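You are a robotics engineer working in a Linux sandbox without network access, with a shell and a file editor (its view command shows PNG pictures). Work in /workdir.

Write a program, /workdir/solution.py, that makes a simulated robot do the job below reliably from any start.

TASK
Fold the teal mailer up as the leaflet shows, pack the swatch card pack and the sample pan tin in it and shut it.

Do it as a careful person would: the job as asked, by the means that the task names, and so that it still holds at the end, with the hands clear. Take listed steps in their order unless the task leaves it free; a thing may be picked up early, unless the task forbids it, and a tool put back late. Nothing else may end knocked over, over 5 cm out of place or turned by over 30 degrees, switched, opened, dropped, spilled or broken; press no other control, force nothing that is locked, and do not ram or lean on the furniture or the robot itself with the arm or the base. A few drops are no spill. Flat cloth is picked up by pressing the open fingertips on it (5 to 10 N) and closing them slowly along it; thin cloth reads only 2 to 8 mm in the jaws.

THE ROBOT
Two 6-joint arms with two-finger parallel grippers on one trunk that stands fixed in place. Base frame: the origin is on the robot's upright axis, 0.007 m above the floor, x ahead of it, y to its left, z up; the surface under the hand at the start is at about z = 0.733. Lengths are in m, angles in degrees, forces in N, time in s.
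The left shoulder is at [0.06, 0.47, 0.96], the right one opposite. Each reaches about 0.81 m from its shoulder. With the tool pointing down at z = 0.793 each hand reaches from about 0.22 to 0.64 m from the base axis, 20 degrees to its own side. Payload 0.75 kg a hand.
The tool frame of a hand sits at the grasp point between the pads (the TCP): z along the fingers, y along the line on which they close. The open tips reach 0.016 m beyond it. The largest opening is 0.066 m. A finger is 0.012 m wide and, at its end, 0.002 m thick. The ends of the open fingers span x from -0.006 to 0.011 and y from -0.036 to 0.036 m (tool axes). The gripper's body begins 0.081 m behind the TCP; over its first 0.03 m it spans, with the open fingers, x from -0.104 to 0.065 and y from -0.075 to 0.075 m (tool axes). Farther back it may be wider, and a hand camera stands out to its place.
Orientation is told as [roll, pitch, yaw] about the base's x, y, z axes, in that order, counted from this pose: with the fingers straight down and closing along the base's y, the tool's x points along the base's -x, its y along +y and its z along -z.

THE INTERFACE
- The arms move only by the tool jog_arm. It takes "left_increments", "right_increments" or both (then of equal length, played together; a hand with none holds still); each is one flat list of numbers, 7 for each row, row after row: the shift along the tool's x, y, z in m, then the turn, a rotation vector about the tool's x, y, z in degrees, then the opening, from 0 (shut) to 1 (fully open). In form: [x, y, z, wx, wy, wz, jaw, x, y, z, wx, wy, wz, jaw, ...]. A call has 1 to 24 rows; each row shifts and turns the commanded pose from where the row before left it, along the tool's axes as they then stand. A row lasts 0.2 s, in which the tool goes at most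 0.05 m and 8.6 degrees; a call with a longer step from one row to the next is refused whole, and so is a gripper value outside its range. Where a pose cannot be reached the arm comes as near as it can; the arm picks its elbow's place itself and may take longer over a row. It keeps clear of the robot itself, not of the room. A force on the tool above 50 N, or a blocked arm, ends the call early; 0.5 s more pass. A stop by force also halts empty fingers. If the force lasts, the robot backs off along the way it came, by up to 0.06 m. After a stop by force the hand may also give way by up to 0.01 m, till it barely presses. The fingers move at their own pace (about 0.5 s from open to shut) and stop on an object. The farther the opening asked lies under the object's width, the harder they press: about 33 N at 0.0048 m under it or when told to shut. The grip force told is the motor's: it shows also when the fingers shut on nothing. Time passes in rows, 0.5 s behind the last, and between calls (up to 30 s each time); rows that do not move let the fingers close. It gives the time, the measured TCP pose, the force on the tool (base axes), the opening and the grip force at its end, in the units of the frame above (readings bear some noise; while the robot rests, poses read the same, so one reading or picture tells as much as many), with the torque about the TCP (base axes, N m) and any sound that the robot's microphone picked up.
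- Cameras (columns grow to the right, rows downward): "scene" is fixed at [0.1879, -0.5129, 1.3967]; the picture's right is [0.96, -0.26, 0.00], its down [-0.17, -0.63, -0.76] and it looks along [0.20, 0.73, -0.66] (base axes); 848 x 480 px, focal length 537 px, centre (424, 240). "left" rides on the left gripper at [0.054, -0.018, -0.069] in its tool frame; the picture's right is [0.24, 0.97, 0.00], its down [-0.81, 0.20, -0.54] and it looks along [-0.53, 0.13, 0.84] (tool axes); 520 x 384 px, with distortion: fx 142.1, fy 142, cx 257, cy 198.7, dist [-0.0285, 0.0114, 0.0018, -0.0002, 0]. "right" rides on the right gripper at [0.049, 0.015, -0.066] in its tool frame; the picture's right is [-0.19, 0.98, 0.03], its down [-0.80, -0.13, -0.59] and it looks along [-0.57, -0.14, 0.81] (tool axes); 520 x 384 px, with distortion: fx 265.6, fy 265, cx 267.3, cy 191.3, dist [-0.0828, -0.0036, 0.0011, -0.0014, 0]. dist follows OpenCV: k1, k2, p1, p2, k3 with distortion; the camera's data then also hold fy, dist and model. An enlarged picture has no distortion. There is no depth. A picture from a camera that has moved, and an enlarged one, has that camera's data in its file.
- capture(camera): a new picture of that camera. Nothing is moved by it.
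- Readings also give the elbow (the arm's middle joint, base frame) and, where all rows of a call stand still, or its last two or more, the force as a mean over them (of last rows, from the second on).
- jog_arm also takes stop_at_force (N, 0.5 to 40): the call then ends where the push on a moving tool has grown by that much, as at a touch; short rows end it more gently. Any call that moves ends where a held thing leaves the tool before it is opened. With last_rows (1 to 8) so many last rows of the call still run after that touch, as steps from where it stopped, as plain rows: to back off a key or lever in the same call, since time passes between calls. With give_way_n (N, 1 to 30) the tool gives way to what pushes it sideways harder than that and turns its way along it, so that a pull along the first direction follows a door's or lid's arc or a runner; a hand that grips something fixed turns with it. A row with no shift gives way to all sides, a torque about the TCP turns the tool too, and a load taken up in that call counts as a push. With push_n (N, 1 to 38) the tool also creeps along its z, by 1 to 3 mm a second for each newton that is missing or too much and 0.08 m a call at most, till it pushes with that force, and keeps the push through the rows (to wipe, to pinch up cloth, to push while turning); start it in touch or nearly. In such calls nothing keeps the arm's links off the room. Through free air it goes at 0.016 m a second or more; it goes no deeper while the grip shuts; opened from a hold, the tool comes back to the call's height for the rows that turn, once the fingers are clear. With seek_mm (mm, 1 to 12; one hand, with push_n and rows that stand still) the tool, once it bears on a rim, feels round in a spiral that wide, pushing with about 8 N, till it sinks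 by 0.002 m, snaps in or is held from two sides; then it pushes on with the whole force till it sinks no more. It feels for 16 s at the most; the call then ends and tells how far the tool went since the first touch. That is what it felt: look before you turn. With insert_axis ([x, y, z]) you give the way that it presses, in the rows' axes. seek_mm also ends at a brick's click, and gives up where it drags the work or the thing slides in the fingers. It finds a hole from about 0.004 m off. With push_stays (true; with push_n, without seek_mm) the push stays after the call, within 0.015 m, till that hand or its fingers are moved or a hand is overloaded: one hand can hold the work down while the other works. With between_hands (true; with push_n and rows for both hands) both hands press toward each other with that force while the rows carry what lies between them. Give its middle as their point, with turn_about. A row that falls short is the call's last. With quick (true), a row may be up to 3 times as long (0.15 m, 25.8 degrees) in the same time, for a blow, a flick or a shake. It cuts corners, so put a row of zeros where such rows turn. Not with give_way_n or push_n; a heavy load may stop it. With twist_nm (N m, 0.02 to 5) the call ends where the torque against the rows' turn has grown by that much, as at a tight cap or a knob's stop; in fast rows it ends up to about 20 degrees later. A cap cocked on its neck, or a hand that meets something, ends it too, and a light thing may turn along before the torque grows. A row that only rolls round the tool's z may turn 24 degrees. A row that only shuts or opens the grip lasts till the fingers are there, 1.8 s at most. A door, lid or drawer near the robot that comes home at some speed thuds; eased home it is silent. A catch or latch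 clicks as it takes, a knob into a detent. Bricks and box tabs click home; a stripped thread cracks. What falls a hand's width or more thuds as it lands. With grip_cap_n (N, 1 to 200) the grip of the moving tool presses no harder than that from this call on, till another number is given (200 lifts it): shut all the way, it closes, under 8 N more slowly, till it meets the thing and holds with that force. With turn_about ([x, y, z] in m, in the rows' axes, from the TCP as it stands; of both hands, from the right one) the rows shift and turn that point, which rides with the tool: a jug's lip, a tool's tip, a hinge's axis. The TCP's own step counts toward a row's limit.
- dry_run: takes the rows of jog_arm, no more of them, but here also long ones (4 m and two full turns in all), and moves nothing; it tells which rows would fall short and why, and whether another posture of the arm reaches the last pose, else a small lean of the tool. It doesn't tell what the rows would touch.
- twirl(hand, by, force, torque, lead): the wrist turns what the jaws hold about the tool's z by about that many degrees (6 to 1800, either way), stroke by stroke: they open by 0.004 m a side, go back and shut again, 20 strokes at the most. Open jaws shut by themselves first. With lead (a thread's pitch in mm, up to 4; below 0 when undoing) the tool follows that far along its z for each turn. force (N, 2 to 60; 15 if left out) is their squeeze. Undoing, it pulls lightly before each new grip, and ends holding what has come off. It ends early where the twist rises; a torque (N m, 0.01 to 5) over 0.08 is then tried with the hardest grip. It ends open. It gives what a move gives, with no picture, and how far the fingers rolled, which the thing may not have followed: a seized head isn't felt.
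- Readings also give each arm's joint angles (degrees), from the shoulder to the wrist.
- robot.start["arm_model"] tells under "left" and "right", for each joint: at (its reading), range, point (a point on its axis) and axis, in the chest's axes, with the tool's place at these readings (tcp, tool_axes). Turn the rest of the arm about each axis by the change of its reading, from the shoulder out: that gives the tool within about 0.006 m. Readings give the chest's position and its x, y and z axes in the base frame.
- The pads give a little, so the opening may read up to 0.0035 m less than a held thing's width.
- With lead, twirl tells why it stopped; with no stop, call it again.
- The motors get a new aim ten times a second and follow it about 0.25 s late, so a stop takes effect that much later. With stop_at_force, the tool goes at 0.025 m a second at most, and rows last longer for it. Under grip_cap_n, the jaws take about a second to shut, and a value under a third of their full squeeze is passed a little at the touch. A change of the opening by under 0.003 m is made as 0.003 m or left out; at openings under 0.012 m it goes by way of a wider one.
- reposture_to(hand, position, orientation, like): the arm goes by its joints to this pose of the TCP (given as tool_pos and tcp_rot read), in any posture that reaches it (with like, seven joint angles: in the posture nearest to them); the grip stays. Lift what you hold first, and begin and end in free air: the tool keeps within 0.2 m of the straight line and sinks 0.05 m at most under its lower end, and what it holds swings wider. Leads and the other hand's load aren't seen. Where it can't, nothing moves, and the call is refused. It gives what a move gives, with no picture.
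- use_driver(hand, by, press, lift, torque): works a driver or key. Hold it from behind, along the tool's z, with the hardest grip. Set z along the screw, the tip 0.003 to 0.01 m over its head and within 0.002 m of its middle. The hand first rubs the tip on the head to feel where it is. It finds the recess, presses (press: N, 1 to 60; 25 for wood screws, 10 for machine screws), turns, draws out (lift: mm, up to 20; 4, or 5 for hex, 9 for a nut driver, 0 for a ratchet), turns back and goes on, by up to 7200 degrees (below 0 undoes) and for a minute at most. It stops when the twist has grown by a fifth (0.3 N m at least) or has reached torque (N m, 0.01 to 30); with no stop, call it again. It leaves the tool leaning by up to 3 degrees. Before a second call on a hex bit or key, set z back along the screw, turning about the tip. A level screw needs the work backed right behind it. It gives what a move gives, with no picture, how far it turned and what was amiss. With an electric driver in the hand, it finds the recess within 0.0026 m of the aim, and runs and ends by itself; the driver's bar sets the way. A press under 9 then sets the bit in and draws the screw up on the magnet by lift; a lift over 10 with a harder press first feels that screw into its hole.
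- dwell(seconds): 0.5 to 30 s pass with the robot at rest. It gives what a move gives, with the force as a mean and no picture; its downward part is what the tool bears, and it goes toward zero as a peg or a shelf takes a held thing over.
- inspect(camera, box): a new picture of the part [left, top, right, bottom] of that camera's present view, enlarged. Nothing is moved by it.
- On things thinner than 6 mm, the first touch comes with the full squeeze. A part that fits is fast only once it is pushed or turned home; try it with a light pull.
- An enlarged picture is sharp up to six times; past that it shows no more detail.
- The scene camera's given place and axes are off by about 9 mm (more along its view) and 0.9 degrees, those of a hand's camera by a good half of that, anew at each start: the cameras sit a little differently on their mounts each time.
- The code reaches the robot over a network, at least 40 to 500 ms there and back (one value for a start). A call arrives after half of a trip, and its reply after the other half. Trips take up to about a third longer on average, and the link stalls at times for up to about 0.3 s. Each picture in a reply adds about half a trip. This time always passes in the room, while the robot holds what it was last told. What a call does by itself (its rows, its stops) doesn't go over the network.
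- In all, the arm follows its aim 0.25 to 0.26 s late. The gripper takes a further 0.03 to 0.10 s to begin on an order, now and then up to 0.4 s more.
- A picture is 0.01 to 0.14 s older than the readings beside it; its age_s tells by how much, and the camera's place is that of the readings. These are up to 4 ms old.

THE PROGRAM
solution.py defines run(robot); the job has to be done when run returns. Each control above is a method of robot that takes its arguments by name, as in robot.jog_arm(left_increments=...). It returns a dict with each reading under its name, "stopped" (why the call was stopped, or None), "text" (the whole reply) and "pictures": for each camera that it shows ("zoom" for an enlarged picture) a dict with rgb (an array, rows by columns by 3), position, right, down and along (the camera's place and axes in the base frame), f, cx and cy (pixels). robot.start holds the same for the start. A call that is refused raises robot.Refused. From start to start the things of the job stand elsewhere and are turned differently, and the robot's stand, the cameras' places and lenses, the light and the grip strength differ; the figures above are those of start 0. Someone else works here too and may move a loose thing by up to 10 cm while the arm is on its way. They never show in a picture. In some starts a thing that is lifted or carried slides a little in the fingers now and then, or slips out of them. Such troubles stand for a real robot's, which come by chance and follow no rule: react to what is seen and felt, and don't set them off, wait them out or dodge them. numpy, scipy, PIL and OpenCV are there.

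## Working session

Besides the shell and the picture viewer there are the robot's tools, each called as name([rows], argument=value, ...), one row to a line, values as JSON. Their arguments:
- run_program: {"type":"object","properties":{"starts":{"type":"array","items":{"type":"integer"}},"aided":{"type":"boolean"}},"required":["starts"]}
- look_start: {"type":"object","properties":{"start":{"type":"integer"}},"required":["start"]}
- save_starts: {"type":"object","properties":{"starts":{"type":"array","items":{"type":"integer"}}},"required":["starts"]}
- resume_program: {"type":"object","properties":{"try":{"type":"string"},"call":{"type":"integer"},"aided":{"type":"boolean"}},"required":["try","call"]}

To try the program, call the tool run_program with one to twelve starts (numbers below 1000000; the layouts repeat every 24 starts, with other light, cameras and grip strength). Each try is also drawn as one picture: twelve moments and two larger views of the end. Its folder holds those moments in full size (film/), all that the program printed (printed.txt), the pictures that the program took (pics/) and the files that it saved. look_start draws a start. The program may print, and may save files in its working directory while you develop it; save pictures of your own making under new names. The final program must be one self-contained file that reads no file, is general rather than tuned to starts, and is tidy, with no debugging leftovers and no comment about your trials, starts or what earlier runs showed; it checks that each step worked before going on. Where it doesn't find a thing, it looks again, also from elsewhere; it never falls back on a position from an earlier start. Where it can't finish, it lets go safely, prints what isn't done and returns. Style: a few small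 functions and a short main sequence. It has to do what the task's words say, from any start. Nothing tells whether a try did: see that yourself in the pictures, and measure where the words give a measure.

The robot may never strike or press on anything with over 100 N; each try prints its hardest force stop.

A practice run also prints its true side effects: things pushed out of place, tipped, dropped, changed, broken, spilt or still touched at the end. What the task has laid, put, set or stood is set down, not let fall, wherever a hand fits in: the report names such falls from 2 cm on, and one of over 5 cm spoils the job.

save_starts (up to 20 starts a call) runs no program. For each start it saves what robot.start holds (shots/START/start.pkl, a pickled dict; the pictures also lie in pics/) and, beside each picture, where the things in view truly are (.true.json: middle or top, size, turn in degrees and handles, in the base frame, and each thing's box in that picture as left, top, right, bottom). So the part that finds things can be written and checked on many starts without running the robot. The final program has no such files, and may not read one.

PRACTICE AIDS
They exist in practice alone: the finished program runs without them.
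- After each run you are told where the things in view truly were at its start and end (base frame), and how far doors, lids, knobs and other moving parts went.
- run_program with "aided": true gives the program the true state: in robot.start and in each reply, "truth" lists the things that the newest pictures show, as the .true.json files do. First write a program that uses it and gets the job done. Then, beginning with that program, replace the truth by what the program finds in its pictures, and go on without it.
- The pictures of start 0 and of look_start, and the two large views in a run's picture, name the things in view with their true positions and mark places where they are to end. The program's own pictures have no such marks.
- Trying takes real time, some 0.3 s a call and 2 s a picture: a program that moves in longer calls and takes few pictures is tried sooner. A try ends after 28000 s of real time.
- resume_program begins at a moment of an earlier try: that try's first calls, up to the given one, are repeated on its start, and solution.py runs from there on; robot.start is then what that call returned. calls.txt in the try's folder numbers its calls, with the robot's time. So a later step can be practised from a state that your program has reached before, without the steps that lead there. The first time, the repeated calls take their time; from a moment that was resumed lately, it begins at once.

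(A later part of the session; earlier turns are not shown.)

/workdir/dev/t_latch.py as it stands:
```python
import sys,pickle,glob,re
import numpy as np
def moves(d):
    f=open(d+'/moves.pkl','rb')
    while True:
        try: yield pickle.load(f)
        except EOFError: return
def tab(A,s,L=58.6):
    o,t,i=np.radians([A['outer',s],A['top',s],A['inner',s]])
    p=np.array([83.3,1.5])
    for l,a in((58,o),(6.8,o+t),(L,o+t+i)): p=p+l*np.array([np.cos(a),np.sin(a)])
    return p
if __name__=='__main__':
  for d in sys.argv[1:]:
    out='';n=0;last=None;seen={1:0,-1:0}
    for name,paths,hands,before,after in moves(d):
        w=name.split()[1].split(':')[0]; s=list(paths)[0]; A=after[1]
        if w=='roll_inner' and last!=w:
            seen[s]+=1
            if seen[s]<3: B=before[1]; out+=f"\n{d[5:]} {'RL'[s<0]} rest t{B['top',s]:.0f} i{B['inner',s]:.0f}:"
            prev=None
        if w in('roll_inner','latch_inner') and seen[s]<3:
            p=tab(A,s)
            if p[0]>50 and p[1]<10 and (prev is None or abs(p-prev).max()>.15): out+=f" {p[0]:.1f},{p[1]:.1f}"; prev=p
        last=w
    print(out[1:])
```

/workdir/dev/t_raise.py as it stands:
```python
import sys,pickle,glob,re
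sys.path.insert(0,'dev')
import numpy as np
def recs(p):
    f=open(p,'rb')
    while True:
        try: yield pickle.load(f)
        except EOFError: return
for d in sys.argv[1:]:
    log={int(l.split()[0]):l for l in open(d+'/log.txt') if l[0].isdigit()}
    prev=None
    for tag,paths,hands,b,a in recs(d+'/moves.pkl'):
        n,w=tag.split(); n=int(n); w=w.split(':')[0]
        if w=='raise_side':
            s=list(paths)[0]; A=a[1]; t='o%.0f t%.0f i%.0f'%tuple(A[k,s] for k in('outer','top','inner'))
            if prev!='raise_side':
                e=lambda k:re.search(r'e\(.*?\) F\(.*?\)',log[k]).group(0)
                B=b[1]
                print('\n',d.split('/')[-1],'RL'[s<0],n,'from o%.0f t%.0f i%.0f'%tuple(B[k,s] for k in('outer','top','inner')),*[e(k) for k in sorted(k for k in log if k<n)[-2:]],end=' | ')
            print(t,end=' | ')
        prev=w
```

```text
truly, at the start (base frame, m): teal mailer middle [0.418, 0.159, 0.744], turned -21.0 degrees; swatch card pack middle [0.398, -0.148, 0.751], turned -90.0 degrees; teal mailer inside top [0.419, 0.163, 0.745], turned -21.0 degrees; sample pan tin middle [0.311, 0.341, 0.751], turned 154.0 degrees; teal mailer left front ear middle [0.294, 0.123, 0.744], turned to -0.0 degrees (shut 90.0, open 0.0); teal mailer front wall middle [0.389, 0.084, 0.744], turned to 0.0 degrees (shut 90.0, open 0.0); teal mailer left outer wall middle [0.313, 0.2, 0.744], turned to -0.0 degrees (shut 90.0, open 0.0); teal mailer right front ear middle [0.485, 0.048, 0.744], turned to -0.0 degrees (shut 90.0, open 0.0); teal mailer left wall top middle [0.283, 0.212, 0.744], turned to -0.0 degrees (shut 90.0, open 0.0); teal mailer left inner wall middle [0.254, 0.223, 0.744], turned to -0.0 degrees (shut 90.0,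 open 0.0); teal mailer left lid wing middle [0.389, 0.342, 0.744], turned to 0.0 degrees (shut 90.0, open 0.0); teal mailer lid middle [0.476, 0.308, 0.744], turned to -0.0 degrees (shut 90.0, open 0.0); teal mailer left back ear middle [0.351, 0.27, 0.744], turned to 0.0 degrees (shut 90.0, open 0.0); teal mailer tuck flap middle [0.503, 0.378, 0.744], turned to -0.0 degrees (shut 90.0, open 0.0); teal mailer back wall middle [0.447, 0.234, 0.744], turned to -0.0 degrees (shut 90.0, open 0.0); teal mailer right outer wall middle [0.523, 0.118, 0.744], turned to -0.0 degrees (shut 90.0, open 0.0)
truly, at the end (base frame, m): teal mailer middle [0.39, -0.006, 0.744], turned -92.0 degrees; swatch card pack middle [0.451, -0.226, 0.751], turned -98.0 degrees; teal mailer inside top [0.394, -0.006, 0.745], turned -92.0 degrees; sample pan tin middle [0.307, 0.341, 0.751], turned 153.0 degrees; teal mailer front wall middle [0.336, -0.004, 0.772], turned to 86.1 degrees (shut 90.0, open 0.0); teal mailer left front ear middle [0.361, 0.078, 0.773], turned to 83.5 degrees (shut 90.0, open 0.0); teal mailer left back ear middle [0.425, 0.076, 0.773], turned to 81.4 degrees (shut 90.0, open 0.0); teal mailer left outer wall middle [0.393, 0.107, 0.744], turned to 0.4 degrees (shut 90.0, open 0.0); teal mailer back wall middle [0.444, -0.008, 0.773], turned to 84.0 degrees (shut 90.0, open 0.0); teal mailer right front ear middle [0.356, -0.085, 0.773], turned to 89.3 degrees (shut 90.0, open 0.0); teal mailer right lid wing middle [0.45, -0.101, 0.851], turned to -1.0 degrees (shut 90.0, open 0.0); teal mailer left wall top middle [0.395, 0.139, 0.744], turned to -0.1 degrees (shut 90.0, open 0.0); teal mailer lid middle [0.453, -0.008, 0.851], turned to -0.4 degrees (shut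 90.0, open 0.0); teal mailer right inner wall middle [0.386, -0.098, 0.805], turned to 73.4 degrees (shut 90.0, open 0.0); teal mailer left lid wing middle [0.456, 0.085, 0.851], turned to 0.0 degrees (shut 90.0, open 0.0); teal mailer right back ear middle [0.419, -0.089, 0.773], turned to 85.2 degrees (shut 90.0, open 0.0)
truly, parts that move: teal mailer left front ear turns from 90 (shut) to 0 (open) degrees: -0 at the start, -21.2 to 140.6 on the way, 83.5 at the end; teal mailer front wall turns from 90 (shut) to 0 (open) degrees: 0 at the start, 0 to 144.3 on the way, 86.1 at the end; teal mailer left outer wall turns from 90 (shut) to 0 (open) degrees: -0 at the start, -0 to 0.9 on the way, 0.4 at the end; teal mailer right front ear turns from 90 (shut) to 0 (open) degrees: -0 at the start, -21.8 to 150.5 on the way, 89.3 at the end; teal mailer left wall top turns from 90 (shut) to 0 (open) degrees: -0 at the start, -0.1 to -0 on the way, -0.1 at the end; teal mailer left inner wall turns from 90 (shut) to 0 (open) degrees: -0 at the start, -0.1 to -0 on the way, -0.1 at the end; teal mailer left lid wing turns from 90 (shut) to 0 (open) degrees: 0 at the start, 0 to 0 on the way, 0 at the end; teal mailer lid turns from 90 (shut) to 0 (open) degrees: -0 at the start, -0.4 to 0.3 on the way, -0.4 at the end

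start 6: the program ran to its end; ended at 2226 s after 688 calls; force stops 0; side effects: none; picture: runs/072_start6/film.png
truly, at the start (base frame, m): teal mailer middle [0.421, 0.002, 0.74], turned -146.0 degrees; swatch card pack middle [0.386, -0.286, 0.747], turned 35.0 degrees; teal mailer inside top [0.423, -0.001, 0.742], turned -146.0 degrees; sample pan tin middle [0.584, 0.253, 0.748], turned 148.0 degrees; teal mailer right back ear middle [0.379, -0.121, 0.74], turned to 0.0 degrees (shut 90.0, open 0.0); teal mailer right lid wing middle [0.432, -0.183, 0.74], turned to 0.0 degrees (shut 90.0, open 0.0); teal mailer right wall top middle [0.3, -0.078, 0.74], turned to -0.0 degrees (shut 90.0, open 0.0); teal mailer right outer wall middle [0.327, -0.06, 0.74], turned to -0.0 degrees (shut 90.0, open 0.0); teal mailer right inner wall middle [0.274, -0.096, 0.74], turned to -0.0 degrees (shut 90.0, open 0.0); teal mailer lid middle [0.509, -0.131, 0.74], turned to -0.0 degrees (shut 90.0, open 0.0); teal mailer back wall middle [0.466, -0.065, 0.74], turned to -0.0 degrees (shut 90.0, open 0.0); teal mailer front wall middle [0.376, 0.069, 0.74], turned to 0.0 degrees (shut 90.0, open 0.0); teal mailer tuck flap middle [0.551, -0.193, 0.74], turned to -0.0 degrees (shut 90.0, open 0.0); teal mailer right front ear middle [0.292, 0.011, 0.74], turned to -0.0 degrees (shut 90.0, open 0.0); teal mailer left front ear middle [0.462, 0.125, 0.74], turned to -0.0 degrees (shut 90.0, open 0.0); teal mailer left lid wing middle [0.587, -0.079, 0.74], turned to 0.0 degrees (shut 90.0, open 0.0)
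truly, at the end (base frame, m): teal mailer middle [0.38, -0.008, 0.74], turned -88.0 degrees; swatch card pack middle [0.384, 0.033, 0.75], turned 176.0 degrees; teal mailer inside top [0.384, -0.007, 0.742], turned -88.0 degrees; sample pan tin middle [0.385, -0.027, 0.751], turned -178.0 degrees; teal mailer right wall top middle [0.382, -0.088, 0.798], turned to 93.6 degrees (shut 90.0, open 0.0); teal mailer left wall top middle [0.377, 0.073, 0.798], turned to 94.0 degrees (shut 90.0, open 0.0); teal mailer right front ear middle [0.353, -0.089, 0.768], turned to 89.4 degrees (shut 90.0, open 0.0); teal mailer right outer wall middle [0.382, -0.091, 0.77], turned to 89.5 degrees (shut 90.0, open 0.0); teal mailer right inner wall middle [0.382, -0.084, 0.77], turned to 85.6 degrees (shut 90.0, open 0.0); teal mailer right lid wing middle [0.383, -0.08, 0.775], turned to 89.1 degrees (shut 90.0, open 0.0); teal mailer left outer wall middle [0.377, 0.076, 0.77], turned to 89.5 degrees (shut 90.0, open 0.0); teal mailer left inner wall middle [0.377, 0.069, 0.77], turned to 85.3 degrees (shut 90.0, open 0.0); teal mailer left lid wing middle [0.378, 0.065, 0.775], turned to 89.3 degrees (shut 90.0, open 0.0)
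truly, parts that move: teal mailer right back ear turns from 90 (shut) to 0 (open) degrees: 0 at the start, -23.1 to 139.8 on the way, 89.4 at the end; teal mailer right lid wing turns from 90 (shut) to 0 (open) degrees: 0 at the start, 0 to 150.4 on the way, 89.1 at the end; teal mailer right wall top turns from 90 (shut) to 0 (open) degrees: -0 at the start, -0 to 94.5 on the way, 93.6 at the end; teal mailer right outer wall turns from 90 (shut) to 0 (open) degrees: -0 at the start, -0.6 to 90.6 on the way, 89.5 at the end; teal mailer right inner wall turns from 90 (shut) to 0 (open) degrees: -0 at the start, -0 to 109.2 on the way, 85.6 at the end; teal mailer lid turns from 90 (shut) to 0 (open) degrees: -0 at the start, -3 to 91.5 on the way, 91.5 at the end; teal mailer back wall turns from 90 (shut) to 0 (open) degrees: -0 at the start, -0 to 91.3 on the way, 91.1 at the end; teal mailer front wall turns from 90 (shut) to 0 (open) degrees: 0 at the start, 0 to 145.2 on the way, 89.3 at the end

start 9: the program ran to its end; ended at 3262 s after 959 calls; force stops 0; side effects: none; picture: runs/072_start9/film.png
truly, at the start (base frame, m): teal mailer middle [0.313, 0.028, 0.74], turned -107.0 degrees; swatch card pack middle [0.209, -0.367, 0.747], turned 87.0 degrees; teal mailer inside top [0.317, 0.027, 0.742], turned -107.0 degrees; sample pan tin middle [0.442, 0.247, 0.749], turned -177.0 degrees; teal mailer left outer wall middle [0.345, 0.136, 0.74], turned to -0.0 degrees (shut 90.0, open 0.0); teal mailer left wall top middle [0.354, 0.167, 0.74], turned to -0.0 degrees (shut 90.0, open 0.0); teal mailer left back ear middle [0.418, 0.103, 0.74], turned to 0.0 degrees (shut 90.0, open 0.0); teal mailer left front ear middle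 [0.267, 0.149, 0.74], turned to -0.0 degrees (shut 90.0, open 0.0); teal mailer right inner wall middle [0.262, -0.141, 0.74], turned to -0.0 degrees (shut 90.0, open 0.0); teal mailer right wall top middle [0.271, -0.111, 0.74], turned to -0.0 degrees (shut 90.0, open 0.0); teal mailer right back ear middle [0.359, -0.093, 0.74], turned to 0.0 degrees (shut 90.0, open 0.0); teal mailer left inner wall middle [0.364, 0.197, 0.74], turned to -0.0 degrees (shut 90.0, open 0.0); teal mailer right outer wall middle [0.28, -0.08, 0.74], turned to -0.0 degrees (shut 90.0, open 0.0); teal mailer back wall middle [0.39, 0.005, 0.74], turned to -0.0 degrees (shut 90.0, open 0.0); teal mailer front wall middle [0.236, 0.051, 0.74], turned to 0.0 degrees (shut 90.0, open 0.0); teal mailer right lid wing middle [0.439, -0.107, 0.74], turned to 0.0 degrees (shut 90.0, open 0.0)
truly, at the end (base frame, m): teal mailer middle [0.383, 0.01, 0.74], turned -87.0 degrees; teal mailer inside top [0.387, 0.011, 0.742], turned -87.0 degrees; teal mailer lid middle [0.383, 0.01, 0.796], turned to 91.5 degrees (shut 90.0, open 0.0); teal mailer left wall top middle [0.378, 0.091, 0.799], turned to 90.4 degrees (shut 90.0, open 0.0); teal mailer tuck flap middle [0.334, 0.008, 0.768], turned to 88.0 degrees (shut 90.0, open 0.0); teal mailer front wall middle [0.331, 0.008, 0.769], turned to 89.3 degrees (shut 90.0, open 0.0); teal mailer left lid wing middle [0.38, 0.083, 0.775], turned to 89.4 degrees (shut 90.0, open 0.0); teal mailer left inner wall middle [0.379, 0.087, 0.77], turned to 88.9 degrees (shut 90.0, open 0.0); teal mailer left front ear middle [0.349, 0.089, 0.768], turned to 89.4 degrees (shut 90.0, open 0.0); teal mailer left outer wall middle [0.378, 0.094, 0.77], turned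 to 89.5 degrees (shut 90.0, open 0.0); teal mailer back wall middle [0.434, 0.013, 0.77], turned to 91.2 degrees (shut 90.0, open 0.0); teal mailer right wall top middle [0.387, -0.07, 0.799], turned to 89.7 degrees (shut 90.0, open 0.0); teal mailer right lid wing middle [0.388, -0.062, 0.775], turned to 88.9 degrees (shut 90.0, open 0.0); teal mailer right inner wall middle [0.387, -0.066, 0.77], turned to 89.5 degrees (shut 90.0, open 0.0); teal mailer right front ear middle [0.358, -0.071, 0.768], turned to 89.4 degrees (shut 90.0, open 0.0); teal mailer right outer wall middle [0.387, -0.073, 0.77], turned to 89.5 degrees (shut 90.0, open 0.0)
truly, parts that move: teal mailer left outer wall turns from 90 (shut) to 0 (open) degrees: -0 at the start, -0.1 to 90.5 on the way, 89.5 at the end; teal mailer left wall top turns from 90 (shut) to 0 (open) degrees: -0 at the start, -1.4 to 98 on the way, 90.4 at the end; teal mailer left back ear turns from 90 (shut) to 0 (open) degrees: 0 at the start, -15.4 to 138.7 on the way, 89.4 at the end; teal mailer left front ear turns from 90 (shut) to 0 (open) degrees: -0 at the start, -14.4 to 142.9 on the way, 89.4 at the end; teal mailer right inner wall turns from 90 (shut) to 0 (open) degrees: -0 at the start, -0 to 110.5 on the way, 89.5 at the end; teal mailer right wall top turns from 90 (shut) to 0 (open) degrees: -0 at the start, -0 to 98.5 on the way, 89.7 at the end; teal mailer right back ear turns from 90 (shut) to 0 (open) degrees: 0 at the start, -13.8 to 140.4 on the way, 89.4 at the end; teal mailer left inner wall turns from 90 (shut) to 0 (open) degrees: -0 at the start, -0.1 to 110.2 on the way, 88.9 at the end

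start 12: the program ran to its end; ended at 2436 s after 741 calls; force stops 0; side effects: none; picture: runs/072_start12/film.png
truly, at the start (base frame, m): teal mailer middle [0.404, -0.061, 0.743], turned -32.0 degrees; swatch card pack middle [0.39, -0.317, 0.749], turned 164.0 degrees; teal mailer inside top [0.406, -0.057, 0.744], turned -32.0 degrees; sample pan tin middle [0.368, 0.288, 0.75], turned -149.0 degrees; teal mailer left lid wing middle [0.41, 0.124, 0.743], turned to 0.0 degrees (shut 90.0, open 0.0); teal mailer left back ear middle [0.359, 0.06, 0.743], turned to 0.0 degrees (shut 90.0, open 0.0); teal mailer lid middle [0.489, 0.074, 0.743], turned to -0.0 degrees (shut 90.0, open 0.0); teal mailer tuck flap middle [0.529, 0.138, 0.743], turned to -0.0 degrees (shut 90.0, open 0.0); teal mailer back wall middle [0.447, 0.007, 0.743], turned to -0.0 degrees (shut 90.0, open 0.0); teal mailer left outer wall middle [0.309, -0.001, 0.743], turned to -0.0 degrees (shut 90.0, open 0.0); teal mailer left wall top middle [0.281, 0.016, 0.743], turned to -0.0 degrees (shut 90.0, open 0.0); teal mailer left inner wall middle [0.255, 0.033, 0.743], turned to -0.0 degrees (shut 90.0, open 0.0); teal mailer right lid wing middle [0.568, 0.025, 0.743], turned to 0.0 degrees (shut 90.0, open 0.0); teal mailer front wall middle [0.361, -0.129, 0.743], turned to 0.0 degrees (shut 90.0, open 0.0); teal mailer right front ear middle [0.449, -0.182, 0.743], turned to -0.0 degrees (shut 90.0, open 0.0); teal mailer right back ear middle [0.533, -0.048, 0.743], turned to 0.0 degrees (shut 90.0, open 0.0)
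truly, at the end (base frame, m): teal mailer middle [0.382, 0.004, 0.743], turned -87.0 degrees; swatch card pack middle [0.388, 0.041, 0.752], turned -4.0 degrees; teal mailer inside top [0.386, 0.004, 0.744], turned -87.0 degrees; sample pan tin middle [0.393, -0.017, 0.753], turned 3.0 degrees; teal mailer left wall top middle [0.378, 0.084, 0.801], turned to 91.2 degrees (shut 90.0, open 0.0); teal mailer right wall top middle [0.387, -0.076, 0.801], turned to 89.7 degrees (shut 90.0, open 0.0); teal mailer left outer wall middle [0.378, 0.087, 0.772], turned to 89.5 degrees (shut 90.0, open 0.0); teal mailer left inner wall middle [0.378, 0.08, 0.772], turned to 88.0 degrees (shut 90.0, open 0.0); teal mailer left lid wing middle [0.379, 0.076, 0.777], turned to 88.9 degrees (shut 90.0, open 0.0); teal mailer right front ear middle [0.357, -0.078, 0.771], turned to 89.4 degrees (shut 90.0, open 0.0); teal mailer right outer wall middle [0.387, -0.08, 0.772], turned to 89.5 degrees (shut 90.0, open 0.0); teal mailer right inner wall middle [0.386, -0.072, 0.773], turned to 89.6 degrees (shut 90.0, open 0.0); teal mailer right lid wing middle [0.387, -0.068, 0.777], turned to 89.4 degrees (shut 90.0, open 0.0)
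truly, parts that move: teal mailer left lid wing turns from 90 (shut) to 0 (open) degrees: 0 at the start, 0 to 148.6 on the way, 88.9 at the end; teal mailer left back ear turns from 90 (shut) to 0 (open) degrees: 0 at the start, -15.8 to 138.2 on the way, 89.4 at the end; teal mailer lid turns from 90 (shut) to 0 (open) degrees: -0 at the start, -2.4 to 91.5 on the way, 91.5 at the end; teal mailer tuck flap turns from 90 (shut) to 0 (open) degrees: -0 at the start, -0 to 125.7 on the way, 88 at the end; teal mailer back wall turns from 90 (shut) to 0 (open) degrees: -0 at the start, -0.1 to 91.3 on the way, 91.2 at the end; teal mailer left outer wall turns from 90 (shut) to 0 (open) degrees: -0 at the start, -0.1 to 90.5 on the way, 89.5 at the end; teal mailer left wall top turns from 90 (shut) to 0 (open) degrees: -0 at the start, -0.1 to 99 on the way, 91.2 at the end; teal mailer left inner wall turns from 90 (shut) to 0 (open) degrees: -0 at the start, -0.1 to 110.4 on the way, 88 at the end

start 14: the program ran to its end; ended at 2342 s after 749 calls; force stops 0; side effects: none; picture: runs/072_start14/film.png
truly, at the start (base frame, m): teal mailer middle [0.343, 0.018, 0.745], turned -103.0 degrees; swatch card pack middle [0.311, -0.278, 0.752], turned 29.0 degrees; teal mailer inside top [0.347, 0.017, 0.747], turned -103.0 degrees; sample pan tin middle [0.331, 0.344, 0.753], turned -103.0 degrees; teal mailer right outer wall middle [0.317, -0.092, 0.745], turned to -0.0 degrees (shut 90.0, open 0.0); teal mailer right wall top middle [0.31, -0.123, 0.745], turned to -0.0 degrees (shut 90.0, open 0.0); teal mailer right inner wall middle [0.303, -0.154, 0.745], turned to -0.0 degrees (shut 90.0, open 0.0); teal mailer right back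 ear middle [0.397, -0.099, 0.745], turned to 0.0 degrees (shut 90.0, open 0.0); teal mailer right front ear middle [0.243, -0.064, 0.745], turned to -0.0 degrees (shut 90.0, open 0.0); teal mailer back wall middle [0.421, 0.0, 0.745], turned to -0.0 degrees (shut 90.0, open 0.0); teal mailer right lid wing middle [0.477, -0.109, 0.745], turned to 0.0 degrees (shut 90.0, open 0.0); teal mailer front wall middle [0.265, 0.036, 0.745], turned to 0.0 degrees (shut 90.0, open 0.0); teal mailer lid middle [0.498, -0.018, 0.745], turned to -0.0 degrees (shut 90.0, open 0.0); teal mailer left front ear middle [0.289, 0.136, 0.745], turned to -0.0 degrees (shut 90.0, open 0.0); teal mailer left outer wall middle [0.368, 0.128, 0.745], turned to -0.0 degrees (shut 90.0, open 0.0); teal mailer left wall top middle [0.375, 0.159, 0.745], turned to -0.0 degrees (shut 90.0, open 0.0)
truly, at the end (base frame, m): teal mailer middle [0.382, 0.0, 0.745], turned -87.0 degrees; swatch card pack middle [0.388, 0.035, 0.755], turned 176.0 degrees; teal mailer inside top [0.386, 0.0, 0.747], turned -87.0 degrees; sample pan tin middle [0.395, -0.025, 0.756], turned -178.0 degrees; teal mailer left wall top middle [0.378, 0.08, 0.803], turned to 94.0 degrees (shut 90.0, open 0.0); teal mailer right wall top middle [0.387, -0.08, 0.803], turned to 90.5 degrees (shut 90.0, open 0.0); teal mailer left outer wall middle [0.378, 0.083, 0.774], turned to 89.5 degrees (shut 90.0, open 0.0); teal mailer right front ear middle [0.357, -0.082, 0.773], turned to 89.4 degrees (shut 90.0, open 0.0); teal mailer right outer wall middle [0.387, -0.084, 0.774], turned to 89.5 degrees (shut 90.0, open 0.0); teal mailer left lid wing middle [0.379, 0.072, 0.78], turned to 89.3 degrees (shut 90.0, open 0.0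); teal mailer right inner wall middle [0.386, -0.076, 0.775], turned to 88.8 degrees (shut 90.0, open 0.0); teal mailer right lid wing middle [0.387, -0.072, 0.78], turned to 89.6 degrees (shut 90.0, open 0.0)
truly, parts that move: teal mailer right outer wall turns from 90 (shut) to 0 (open) degrees: -0 at the start, -1.5 to 90.6 on the way, 89.5 at the end; teal mailer right wall top turns from 90 (shut) to 0 (open) degrees: -0 at the start, -0 to 96.6 on the way, 90.5 at the end; teal mailer right inner wall turns from 90 (shut) to 0 (open) degrees: -0 at the start, -0 to 110.6 on the way, 88.8 at the end; teal mailer right back ear turns from 90 (shut) to 0 (open) degrees: 0 at the start, -15.5 to 140.6 on the way, 89.4 at the end; teal mailer right front ear turns from 90 (shut) to 0 (open) degrees: -0 at the start, -16 to 146.2 on the way, 89.4 at the end; teal mailer back wall turns from 90 (shut) to 0 (open) degrees: -0 at the start, -0.4 to 91.3 on the way, 91.1 at the end; teal mailer right lid wing turns from 90 (shut) to 0 (open) degrees: 0 at the start, 0 to 149.9 on the way, 89.6 at the end; teal mailer front wall turns from 90 (shut) to 0 (open) degrees: 0 at the start, 0 to 142 on the way, 89.3 at the end

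start 16: the program ran to its end; ended at 2409 s after 782 calls; force stops 0; side effects: none; picture: runs/072_start16/film.png
truly, at the start (base frame, m): teal mailer middle [0.315, 0.061, 0.736], turned -80.0 degrees; swatch card pack middle [0.42, -0.205, 0.742], turned 81.0 degrees; teal mailer inside top [0.319, 0.062, 0.737], turned -80.0 degrees; sample pan tin middle [0.36, 0.409, 0.744], turned 168.0 degrees; teal mailer right wall top middle [0.339, -0.081, 0.736], turned to -0.0 degrees (shut 90.0, open 0.0); teal mailer right outer wall middle [0.334, -0.05, 0.736], turned to -0.0 degrees (shut 90.0, open 0.0); teal mailer right inner wall middle [0.345, -0.112, 0.736], turned to -0.0 degrees (shut 90.0, open 0.0); teal mailer right back ear middle [0.41, -0.026, 0.736], turned to 0.0 degrees (shut 90.0, open 0.0); teal mailer right front ear middle [0.254, -0.053, 0.736], turned to -0.0 degrees (shut 90.0, open 0.0); teal mailer right lid wing middle [0.488, -0.003, 0.736], turned to 0.0 degrees (shut 90.0, open 0.0); teal mailer back wall middle [0.394, 0.075, 0.736], turned to -0.0 degrees (shut 90.0, open 0.0); teal mailer front wall middle [0.236, 0.048, 0.736], turned to 0.0 degrees (shut 90.0, open 0.0); teal mailer left inner wall middle [0.285, 0.235, 0.736], turned to -0.0 degrees (shut 90.0, open 0.0); teal mailer left wall top middle [0.29, 0.204, 0.736], turned to -0.0 degrees (shut 90.0, open 0.0); teal mailer left back ear middle [0.375, 0.176, 0.736], turned to 0.0 degrees (shut 90.0, open 0.0); teal mailer left outer wall middle [0.296, 0.172, 0.736], turned to -0.0 degrees (shut 90.0, open 0.0)
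truly, at the end (base frame, m): teal mailer middle [0.382, 0.01, 0.736], turned -84.0 degrees; swatch card pack middle [0.384, 0.051, 0.745], turned 180.0 degrees; teal mailer inside top [0.386, 0.011, 0.737], turned -84.0 degrees; sample pan tin middle [0.391, -0.012, 0.747], turned 5.0 degrees; teal mailer left wall top middle [0.374, 0.09, 0.794], turned to 90.8 degrees (shut 90.0, open 0.0); teal mailer right wall top middle [0.39, -0.069, 0.794], turned to 83.1 degrees (shut 90.0, open 0.0); teal mailer left outer wall middle [0.374, 0.094, 0.765], turned to 89.5 degrees (shut 90.0, open 0.0); teal mailer left inner wall middle [0.375, 0.086, 0.765], turned to 88.5 degrees (shut 90.0, open 0.0); teal mailer left lid wing middle [0.376, 0.082, 0.77], turned to 89.4 degrees (shut 90.0, open 0.0); teal mailer right front ear middle [0.361, -0.072, 0.764], turned to 89.4 degrees (shut 90.0, open 0.0); teal mailer right outer wall middle [0.39, -0.073, 0.765], turned to 89.6 degrees (shut 90.0, open 0.0); teal mailer right inner wall middle [0.39, -0.066, 0.766], turned to 96.1 degrees (shut 90.0, open 0.0); teal mailer right lid wing middle [0.39, -0.062, 0.77], turned to 89.1 degrees (shut 90.0, open 0.0)
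truly, parts that move: teal mailer right wall top turns from 90 (shut) to 0 (open) degrees: -0 at the start, -0.2 to 83.3 on the way, 83.1 at the end; teal mailer right outer wall turns from 90 (shut) to 0 (open) degrees: -0 at the start, -0.4 to 90.6 on the way, 89.6 at the end; teal mailer right inner wall turns from 90 (shut) to 0 (open) degrees: -0 at the start, -0.1 to 110.8 on the way, 96.1 at the end; teal mailer right back ear turns from 90 (shut) to 0 (open) degrees: 0 at the start, -21.9 to 141.9 on the way, 89.4 at the end; teal mailer right front ear turns from 90 (shut) to 0 (open) degrees: -0 at the start, -22.5 to 147.2 on the way, 89.4 at the end; teal mailer right lid wing turns from 90 (shut) to 0 (open) degrees: 0 at the start, -1.5 to 149.3 on the way, 89.1 at the end; teal mailer back wall turns from 90 (shut) to 0 (open) degrees: -0 at the start, -0.3 to 91.3 on the way, 91.2 at the end; teal mailer front wall turns from 90 (shut) to 0 (open) degrees: 0 at the start, 0 to 144.5 on the way, 89.3 at the end

start 17: the program ran to its end; ended at 2283 s after 694 calls; force stops 0; side effects: post box front is still touched; picture: runs/072_start17/film.png
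truly, at the start (base frame, m): teal mailer middle [0.454, -0.091, 0.738], turned -4.0 degrees; swatch card pack middle [0.304, -0.348, 0.745], turned 139.0 degrees; teal mailer inside top [0.454, -0.087, 0.74], turned -4.0 degrees; sample pan tin middle [0.338, 0.183, 0.745], turned -141.0 degrees; teal mailer left front ear middle [0.346, -0.162, 0.738], turned to -0.0 degrees (shut 90.0, open 0.0); teal mailer front wall middle [0.448, -0.171, 0.738], turned to 0.0 degrees (shut 90.0, open 0.0); teal mailer left lid wing middle [0.372, 0.075, 0.738], turned to 0.0 degrees (shut 90.0, open 0.0); teal mailer left back ear middle [0.357, -0.005, 0.738], turned to 0.0 degrees (shut 90.0, open 0.0); teal mailer left outer wall middle [0.341, -0.083, 0.738], turned to -0.0 degrees (shut 90.0, open 0.0); teal mailer left wall top middle [0.309, -0.08, 0.738], turned to -0.0 degrees (shut 90.0, open 0.0); teal mailer left inner wall middle [0.278, -0.078, 0.738], turned to -0.0 degrees (shut 90.0, open 0.0); teal mailer lid middle [0.465, 0.068, 0.738], turned to -0.0 degrees (shut 90.0, open 0.0); teal mailer right front ear middle [0.55, -0.177, 0.738], turned to -0.0 degrees (shut 90.0, open 0.0); teal mailer back wall middle [0.459, -0.01, 0.738], turned to -0.0 degrees (shut 90.0, open 0.0); teal mailer tuck flap middle [0.47, 0.143, 0.738], turned to -0.0 degrees (shut 90.0, open 0.0); teal mailer right outer wall middle [0.566, -0.099, 0.738], turned to -0.0 degrees (shut 90.0, open 0.0)
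truly, at the end (base frame, m): teal mailer middle [0.391, -0.014, 0.738], turned -88.0 degrees; swatch card pack middle [0.304, -0.348, 0.745], turned 139.0 degrees; teal mailer inside top [0.395, -0.014, 0.74], turned -88.0 degrees; sample pan tin middle [0.288, 0.317, 0.745], turned 149.0 degrees; teal mailer front wall middle [0.339, -0.016, 0.767], turned to 87.5 degrees (shut 90.0, open 0.0); teal mailer left front ear middle [0.358, 0.068, 0.767], turned to 82.5 degrees (shut 90.0, open 0.0); teal mailer left back ear middle [0.422, 0.07, 0.769], turned to 82.5 degrees (shut 90.0, open 0.0); teal mailer left outer wall middle [0.388, 0.098, 0.738], turned to 0.3 degrees (shut 90.0, open 0.0); teal mailer back wall middle [0.447, -0.012, 0.767], turned to 82.4 degrees (shut 90.0, open 0.0); teal mailer right front ear middle [0.364, -0.096, 0.767], turned to 88.2 degrees (shut 90.0, open 0.0); teal mailer left wall top middle [0.387, 0.131, 0.739], turned to -0.1 degrees (shut 90.0, open 0.0); teal mailer right lid wing middle [0.46, -0.105, 0.846], turned to 0.8 degrees (shut 90.0, open 0.0); teal mailer lid middle [0.457, -0.012, 0.845], turned to -0.1 degrees (shut 90.0, open 0.0); teal mailer left lid wing middle [0.454, 0.081, 0.845], turned to 0.0 degrees (shut 90.0, open 0.0); teal mailer right back ear middle [0.427, -0.095, 0.769], turned to 84.1 degrees (shut 90.0, open 0.0); teal mailer tuck flap middle [0.467, -0.012, 0.92], turned to -0.0 degrees (shut 90.0, open 0.0)
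truly, parts that move: teal mailer left front ear turns from 90 (shut) to 0 (open) degrees: -0 at the start, -22.3 to 138.8 on the way, 82.5 at the end; teal mailer front wall turns from 90 (shut) to 0 (open) degrees: 0 at the start, 0 to 145 on the way, 87.5 at the end; teal mailer left lid wing turns from 90 (shut) to 0 (open) degrees: 0 at the start, 0 to 0 on the way, 0 at the end; teal mailer left back ear turns from 90 (shut) to 0 (open) degrees: 0 at the start, -21.3 to 138.7 on the way, 82.5 at the end; teal mailer left outer wall turns from 90 (shut) to 0 (open) degrees: -0 at the start, -0.1 to 1.3 on the way, 0.3 at the end; teal mailer left wall top turns from 90 (shut) to 0 (open) degrees: -0 at the start, -0.1 to -0 on the way, -0.1 at the end; teal mailer left inner wall turns from 90 (shut) to 0 (open) degrees: -0 at the start, -0.1 to -0 on the way, -0.1 at the end; teal mailer lid turns from 90 (shut) to 0 (open) degrees: -0 at the start, -0.1 to 0.1 on the way, -0.1 at the end

start 21: the program ran to its end; ended at 2353 s after 722 calls; force stops 0; side effects: none; picture: runs/072_start21/film.png
truly, at the start (base frame, m): teal mailer middle [0.358, -0.025, 0.736], turned -93.0 degrees; swatch card pack middle [0.292, -0.304, 0.743], turned -6.0 degrees; teal mailer inside top [0.362, -0.025, 0.738], turned -93.0 degrees; sample pan tin middle [0.502, 0.189, 0.744], turned -78.0 degrees; teal mailer right inner wall middle [0.348, -0.201, 0.736], turned to -0.0 degrees (shut 90.0, open 0.0); teal mailer right wall top middle [0.35, -0.17, 0.736], turned to -0.0 degrees (shut 90.0, open 0.0); teal mailer right outer wall middle [0.352, -0.137, 0.736], turned to -0.0 degrees (shut 90.0, open 0.0); teal mailer right back ear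 middle [0.431, -0.132, 0.736], turned to 0.0 degrees (shut 90.0, open 0.0); teal mailer right front ear middle [0.273, -0.123, 0.736], turned to -0.0 degrees (shut 90.0, open 0.0); teal mailer left wall top middle [0.367, 0.12, 0.736], turned to -0.0 degrees (shut 90.0, open 0.0); teal mailer left outer wall middle [0.365, 0.087, 0.736], turned to -0.0 degrees (shut 90.0, open 0.0); teal mailer left inner wall middle [0.369, 0.151, 0.736], turned to -0.0 degrees (shut 90.0, open 0.0); teal mailer left front ear middle [0.285, 0.082, 0.736], turned to -0.0 degrees (shut 90.0, open 0.0); teal mailer right lid wing middle [0.512, -0.127, 0.736], turned to 0.0 degrees (shut 90.0, open 0.0); teal mailer left back ear middle [0.443, 0.073, 0.736], turned to 0.0 degrees (shut 90.0, open 0.0); teal mailer back wall middle [0.439, -0.03, 0.736], turned to 0.0 degrees (shut 90.0, open 0.0)
truly, at the end (base frame, m): teal mailer middle [0.379, -0.019, 0.736], turned -88.0 degrees; swatch card pack middle [0.385, 0.021, 0.746], turned 175.0 degrees; teal mailer inside top [0.383, -0.019, 0.738], turned -88.0 degrees; sample pan tin middle [0.389, -0.04, 0.747], turned 1.0 degrees; teal mailer right wall top middle [0.382, -0.099, 0.794], turned to 93.8 degrees (shut 90.0, open 0.0); teal mailer right outer wall middle [0.382, -0.102, 0.766], turned to 89.5 degrees (shut 90.0, open 0.0); teal mailer right inner wall middle [0.382, -0.095, 0.766], turned to 85.5 degrees (shut 90.0, open 0.0); teal mailer right lid wing middle [0.383, -0.091, 0.771], turned to 89.2 degrees (shut 90.0, open 0.0); teal mailer left wall top middle [0.376, 0.061, 0.794], turned to 91.7 degrees (shut 90.0, open 0.0); teal mailer left outer wall middle [0.376, 0.065, 0.766], turned to 89.5 degrees (shut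 90.0, open 0.0); teal mailer left lid wing middle [0.378, 0.053, 0.771], turned to 89.5 degrees (shut 90.0, open 0.0); teal mailer lid middle [0.38, -0.019, 0.792], turned to 91.5 degrees (shut 90.0, open 0.0)
truly, parts that move: teal mailer right inner wall turns from 90 (shut) to 0 (open) degrees: -0 at the start, -0 to 110.2 on the way, 85.5 at the end; teal mailer right wall top turns from 90 (shut) to 0 (open) degrees: -0 at the start, -0 to 98.3 on the way, 93.8 at the end; teal mailer right outer wall turns from 90 (shut) to 0 (open) degrees: -0 at the start, -1.7 to 90.8 on the way, 89.5 at the end; teal mailer right back ear turns from 90 (shut) to 0 (open) degrees: 0 at the start, -21.5 to 141.3 on the way, 89.4 at the end; teal mailer right front ear turns from 90 (shut) to 0 (open) degrees: -0 at the start, -22 to 148.6 on the way, 89.4 at the end; teal mailer left wall top turns from 90 (shut) to 0 (open) degrees: -0 at the start, -0.2 to 99.2 on the way, 91.7 at the end; teal mailer left outer wall turns from 90 (shut) to 0 (open) degrees: -0 at the start, -0 to 90.4 on the way, 89.5 at the end; teal mailer left inner wall turns from 90 (shut) to 0 (open) degrees: -0 at the start, -0.5 to 110.4 on the way, 87.6 at the end

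start 7: the program ran to its end; ended at 2357 s after 691 calls; force stops 0; side effects: none; picture: runs/072_start7/film.png
truly, at the start (base frame, m): teal mailer middle [0.362, 0.011, 0.744], turned -96.0 degrees; swatch card pack middle [0.258, -0.29, 0.751], turned 25.0 degrees; teal mailer inside top [0.366, 0.011, 0.746], turned -96.0 degrees; sample pan tin middle [0.347, 0.31, 0.752], turned -67.0 degrees; teal mailer left inner wall middle [0.381, 0.187, 0.744], turned to -0.0 degrees (shut 90.0, open 0.0); teal mailer left wall top middle [0.378, 0.155, 0.744], turned to -0.0 degrees (shut 90.0, open 0.0); teal mailer left outer wall middle [0.374, 0.123, 0.744], turned to -0.0 degrees (shut 90.0, open 0.0); teal mailer left front ear middle [0.294, 0.121, 0.744], turned to -0.0 degrees (shut 90.0, open 0.0); teal mailer left back ear middle [0.452, 0.105, 0.744], turned to 0.0 degrees (shut 90.0, open 0.0); teal mailer right inner wall middle [0.343, -0.164, 0.744], turned to -0.0 degrees (shut 90.0, open 0.0); teal mailer right wall top middle [0.346, -0.133, 0.744], turned to -0.0 degrees (shut 90.0, open 0.0); teal mailer right outer wall middle [0.35, -0.101, 0.744], turned to -0.0 degrees (shut 90.0, open 0.0); teal mailer right front ear middle [0.272, -0.082, 0.744], turned to -0.0 degrees (shut 90.0, open 0.0); teal mailer front wall middle [0.282, 0.02, 0.744], turned to 0.0 degrees (shut 90.0, open 0.0); teal mailer left lid wing middle [0.531, 0.087, 0.744], turned to 0.0 degrees (shut 90.0, open 0.0); teal mailer back wall middle [0.442, 0.003, 0.744], turned to -0.0 degrees (shut 90.0, open 0.0)
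truly, at the end (base frame, m): teal mailer middle [0.375, 0.002, 0.744], turned -89.0 degrees; teal mailer inside top [0.379, 0.003, 0.746], turned -89.0 degrees; teal mailer left wall top middle [0.375, 0.083, 0.802], turned to 91.7 degrees (shut 90.0, open 0.0); teal mailer right wall top middle [0.376, -0.078, 0.802], turned to 91.1 degrees (shut 90.0, open 0.0); teal mailer left outer wall middle [0.375, 0.086, 0.773], turned to 89.5 degrees (shut 90.0, open 0.0); teal mailer left inner wall middle [0.375, 0.079, 0.774], turned to 87.6 degrees (shut 90.0, open 0.0); teal mailer left lid wing middle [0.376, 0.075, 0.779], turned to 89.7 degrees (shut 90.0, open 0.0); teal mailer right front ear middle [0.347, -0.078, 0.772], turned to 89.4 degrees (shut 90.0, open 0.0); teal mailer right outer wall middle [0.376, -0.081, 0.773], turned to 89.5 degrees (shut 90.0, open 0.0); teal mailer right inner wall middle [0.376, -0.074, 0.774], turned to 88.1 degrees (shut 90.0, open 0.0); teal mailer right lid wing middle [0.377, -0.07, 0.779], turned to 88.9 degrees (shut 90.0, open 0.0)
truly, parts that move: teal mailer left inner wall turns from 90 (shut) to 0 (open) degrees: -0 at the start, -0.5 to 109.4 on the way, 87.6 at the end; teal mailer left wall top turns from 90 (shut) to 0 (open) degrees: -0 at the start, -1 to 96.7 on the way, 91.7 at the end; teal mailer left outer wall turns from 90 (shut) to 0 (open) degrees: -0 at the start, -0.1 to 90.5 on the way, 89.5 at the end; teal mailer left front ear turns from 90 (shut) to 0 (open) degrees: -0 at the start, -22.9 to 139.8 on the way, 89.4 at the end; teal mailer left back ear turns from 90 (shut) to 0 (open) degrees: 0 at the start, -21.4 to 137.1 on the way, 89.4 at the end; teal mailer right inner wall turns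 from 90 (shut) to 0 (open) degrees: -0 at the start, -0 to 109.2 on the way, 88.1 at the end; teal mailer right wall top turns from 90 (shut) to 0 (open) degrees: -0 at the start, -0 to 94.5 on the way, 91.1 at the end; teal mailer right outer wall turns from 90 (shut) to 0 (open) degrees: -0 at the start, -0.1 to 90.6 on the way, 89.5 at the end
```

```bash
cd /workdir; python3 dev/t_raise.py runs/072_* | cut -c1-170 | sed 's/072_start//'; python3 dev/t_latch.py runs/072_start{4,5,16,17} | cut -c1-140 | awk 'c[$1]++<2'
```

```text
 1 R 428 from o0 t0 i-0 e(12 3 1) F(22 -12 17) e(12 4 -3) F(11 4 -4) | o9 t8 i7 | o90 t27 i14 | o90 t14 i3 | o90 t14 i3 | 
 1 L 501 from o1 t-0 i-0 e(-12 3 1) F(-22 -12 16) e(-10 3 -3) F(-12 2 -3) | o9 t7 i10 | o90 t25 i16 | o90 t12 i6 | o90 t12 i6 | 
 12 R 408 from o0 t0 i-0 e(11 5 1) F(20 -10 15) e(11 5 -4) F(12 0 -4) | o10 t6 i6 | o90 t30 i12 | o90 t16 i1 | o51 t16 i1 | 
 12 L 482 from o1 t-0 i-0 e(-11 5 1) F(-16 -6 9) e(-10 5 -3) F(-9 5 -6) | o-0 t11 i13 | o90 t23 i15 | o90 t11 i4 | o90 t11 i4 | 
 14 R 384 from o0 t1 i-0 e(11 3 1) F(19 -9 14) e(10 3 -3) F(10 0 -3) | o9 t9 i6 | o90 t28 i14 | o90 t14 i3 | o90 t14 i3 | 
 14 L 459 from o0 t-0 i-0 e(-12 6 1) F(-21 -8 14) e(-12 5 -3) F(-11 2 -6) | o0 t-0 i1 | o0 t-0 i1 | o0 t-0 i1 | o0 t-0 i1 | 
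 14 L 480 from o0 t-0 i1 e(-13 3 1) F(-21 -10 14) e(-12 3 -3) F(-11 2 -4) | o9 t7 i9 | o54 t26 i16 | o54 t13 i5 | o54 t13 i5 | 
 16 R 397 from o0 t-0 i-0 e(11 5 1) F(22 -10 14) e(10 6 -3) F(10 2 -4) | o-0 t9 i12 | o1 t-0 i20 | o1 t-0 i20 | o1 t-0 i20 | 
 16 R 416 from o-0 t3 i24 e(3 4 2) F(9 -5 7) e(0 4 0) F(1 3 -3) | o5 t3 i23 | o90 t11 i36 | o51 t1 i20 | o51 t1 i20 | 
 16 L 494 from o0 t0 i-0 e(-12 4 1) F(-19 -8 11) e(-11 4 -3) F(-10 4 -3) | o1 t-0 i-0 | o1 t-0 i-0 | o1 t-0 i-0 | o1 t-0 i-0 | 
 16 L 512 from o1 t-0 i-0 e(-13 4 1) F(-26 -14 20) e(-13 5 -4) F(-15 -1 -4) | o10 t7 i7 | o90 t33 i13 | o90 t17 i3 | o90 t17 i3 | 
 17 R 369 from o0 t0 i-0 e(12 4 1) F(21 -12 15) e(12 4 -4) F(13 1 -6) | o0 t0 i-0 | o0 t0 i-0 | o0 t0 i-0 | o0 t0 i-0 | 
 17 R 386 from o0 t-0 i-0 e(14 4 1) F(23 -13 17) e(13 4 -4) F(13 -2 -5) | o0 t0 i-0 | o0 t0 i-0 | o0 t0 i-0 | o0 t0 i-0 | 
 17 R 403 from o0 t-0 i-0 e(14 4 1) F(25 -13 20) e(13 4 -4) F(17 -1 0) | o0 t0 i-0 | o0 t0 i-0 | o0 t0 i-0 | o0 t0 i-0 | 
 17 R 460 from o0 t0 i-0 e(12 5 1) F(21 -11 15) e(12 4 -3) F(13 -1 -4) | o0 t0 i-0 | o0 t0 i-0 | o0 t0 i-0 | o0 t0 i-0 | 
 17 R 481 from o0 t-0 i-0 e(13 4 1) F(21 -11 14) e(13 4 -4) F(15 -2 -4) | o1 t0 i-0 | o1 t0 i-0 | o1 t0 i-0 | o1 t0 i-0 | 
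 17 R 499 from o0 t-0 i-0 e(14 6 1) F(24 -12 20) e(13 6 -4) F(15 0 -1) | o0 t0 i-0 | o0 t0 i-0 | o0 t0 i-0 | o0 t0 i-0 | 
 17 R 553 from o0 t0 i-0 e(13 5 1) F(23 -12 17) e(12 4 -3) F(16 -4 -4) | o0 t0 i-0 | o0 t0 i-0 | o0 t0 i-0 | o0 t0 i-0 | 
 17 R 570 from o0 t0 i-0 e(13 4 1) F(23 -14 15) e(13 4 -4) F(15 -1 -2) | o0 t0 i-1 | o0 t0 i-1 | o0 t0 i-1 | o0 t0 i-1 | 
 17 R 589 from o1 t0 i-0 e(13 5 1) F(22 -11 13) e(13 5 -3) F(14 -1 -5) | o0 t-0 i-0 | o0 t-0 i-0 | o0 t-0 i-0 | o0 t-0 i-0 | 
 17 R 646 from o0 t-0 i-0 e(12 5 1) F(23 -12 15) e(12 5 -4) F(15 -1 -5) | o0 t0 i-0 | o0 t0 i-0 | o0 t0 i-0 | o0 t0 i-0 | 
 17 R 667 from o0 t-0 i-0 e(13 4 1) F(23 -12 14) e(13 4 -4) F(12 4 -5) | o1 t-0 i-0 | o1 t-0 i-0 | o1 t-0 i-0 | o1 t-0 i-0 | 
 17 R 686 from o0 t-0 i-0 e(14 5 1) F(23 -12 17) e(14 5 -3) F(14 2 -4) | o0 t0 i-0 | o0 t0 i-0 | o0 t0 i-0 | o0 t0 i-0 | 
 2 R 368 from o0 t0 i-0 e(11 4 1) F(19 -9 11) e(11 4 -4) F(9 4 -4) | o9 t8 i7 | o90 t25 i14 | o90 t12 i3 | o90 t12 i3 | 
 2 L 436 from o1 t-0 i-0 e(-15 3 1) F(-25 -11 19) e(-11 4 -3) F(-9 2 -4) | o9 t8 i7 | o90 t28 i13 | o90 t14 i3 | o90 t14 i3 | 
 21 R 375 from o0 t1 i-0 e(12 5 1) F(20 -10 14) e(12 5 -3) F(12 1 -5) | o8 t8 i9 | o90 t27 i15 | o90 t14 i4 | o90 t14 i4 | 
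 21 L 446 from o0 t-0 i-0 e(-12 6 1) F(-19 -7 10) e(-11 5 -3) F(-11 2 -6) | o1 t-0 i-0 | o1 t-0 i-0 | o1 t-0 i-0 | o1 t-0 i-0 | 
 21 L 466 from o1 t-0 i-0 e(-14 4 1) F(-27 -13 18) e(-13 5 -3) F(-13 0 -4) | o10 t7 i6 | o90 t30 i13 | o90 t16 i1 | o90 t16 i1 | 
 4 R 382 from o0 t0 i-0 e(11 5 1) F(20 -9 10) e(11 5 -3) F(10 2 -6) | o-0 t10 i17 | o70 t12 i64 | o70 t1 i37 | o25 t1 i37 | 
 4 R 402 from o23 t1 i36 e(2 -1 2) F(4 -6 2) e(0 -1 1) F(0 -1 -5) | o24 t1 i36 | o79 t8 i58 | o80 t1 i37 | o45 t1 i37 | 
 5 R 402 from o0 t-0 i-0 e(12 4 1) F(25 -12 19) e(11 5 -4) F(13 3 -3) | o-0 t9 i12 | o71 t13 i65 | o71 t1 i37 | o22 t1 i37 | 
 5 R 420 from o22 t1 i37 e(4 1 2) F(8 -4 5) e(-2 0 1) F(2 -2 -5) | o22 t1 i37 | o81 t7 i58 | o46 t1 i37 | o46 t1 i37 | 
 6 R 332 from o1 t1 i-0 e(11 5 1) F(19 -7 12) e(10 5 -3) F(11 2 -5) | o8 t6 i10 | o90 t25 i17 | o90 t12 i6 | o90 t12 i6 | 
 6 L 406 from o0 t-0 i-0 e(-12 5 1) F(-21 -8 13) e(-12 5 -3) F(-14 1 -5) | o-0 t9 i13 | o-0 t9 i23 | o-0 t9 i23 | o-0 t9 i23 | 
 6 L 424 from o0 t1 i25 e(-2 1 2) F(-8 -7 3) e(-1 1 0) F(-1 0 -5) | o4 t2 i27 | o42 t11 i48 | o42 t1 i26 | o42 t1 i26 | 
 7 R 326 from o1 t1 i-0 e(12 6 1) F(23 -10 14) e(12 6 -3) F(13 1 -5) | o8 t8 i9 | o90 t27 i16 | o90 t14 i5 | o51 t14 i5 | 
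 7 L 401 from o0 t-0 i-0 e(-12 4 1) F(-23 -10 16) e(-12 4 -4) F(-14 2 -4) | o-0 t8 i12 | o0 t8 i12 | o0 t8 i-0 | o0 t8 i-0 | 
 7 L 419 from o0 t-0 i-0 e(-14 4 1) F(-24 -11 16) e(-13 4 -4) F(-15 -1 -4) | o-0 t8 i12 | o30 t13 i53 | o30 t-1 i26 | o30 t-1 i26 | 
 7 L 436 from o12 t-1 i26 e(-3 4 1) F(-8 -3 7) e(2 2 0) F(0 2 -4) | o13 t0 i26 | o40 t11 i54 | o40 t1 i30 | o40 t1 i30 | 
 9 R 372 from o1 t0 i-0 e(11 5 1) F(19 -9 12) e(10 6 -2) F(11 0 -5) | o10 t7 i6 | o90 t27 i14 | o90 t14 i3 | o90 t13 i3 | 
 9 L 447 from o0 t-0 i-0 e(-11 5 1) F(-25 -11 18) e(-11 6 -3) F(-13 1 -5) | o-0 t8 i14 | o-0 t-1 i23 | o-0 t-1 i23 | o-0 t-1 i23 | 
 9 L 468 from o6 t-1 i23 e(-4 4 1) F(-10 -5 9) e(3 2 2) F(1 0 -5) | o9 t1 i24 | o44 t9 i43 | o44 t1 i24 | o44 t1 i24 | 
072_start4 R rest t29 i37: 66.2,4.7 77.0,3.4 63.9,5.8 65.1,5.5 77.0,3.7 77.0,3.8 66.0,5.8
072_start4 R rest t37 i68: 64.6,6.2 76.9,4.1 65.7,5.9 76.9,4.1 76.9,3.7 65.8,5.8
072_start5 R rest t36 i38: 63.9,5.5 77.0,3.9 65.9,5.6 65.7,5.7 77.0,4.1 65.6,6.2
072_start5 R rest t36 i70: 64.0,6.6 77.0,4.4 66.4,5.9 77.0,4.4 77.0,4.3 66.8,5.8
072_start16 R rest t46 i20: 62.3,3.8 76.9,3.3 61.8,5.7 63.5,5.1 77.0,3.3 76.9,3.0 76.9,2.8 75.8,3.0
072_start16 L rest t58 i3: 56.0,3.8 61.6,3.7 59.8,3.7 77.0,3.3 77.0,2.4 77.0,2.1 75.7,2.1
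```

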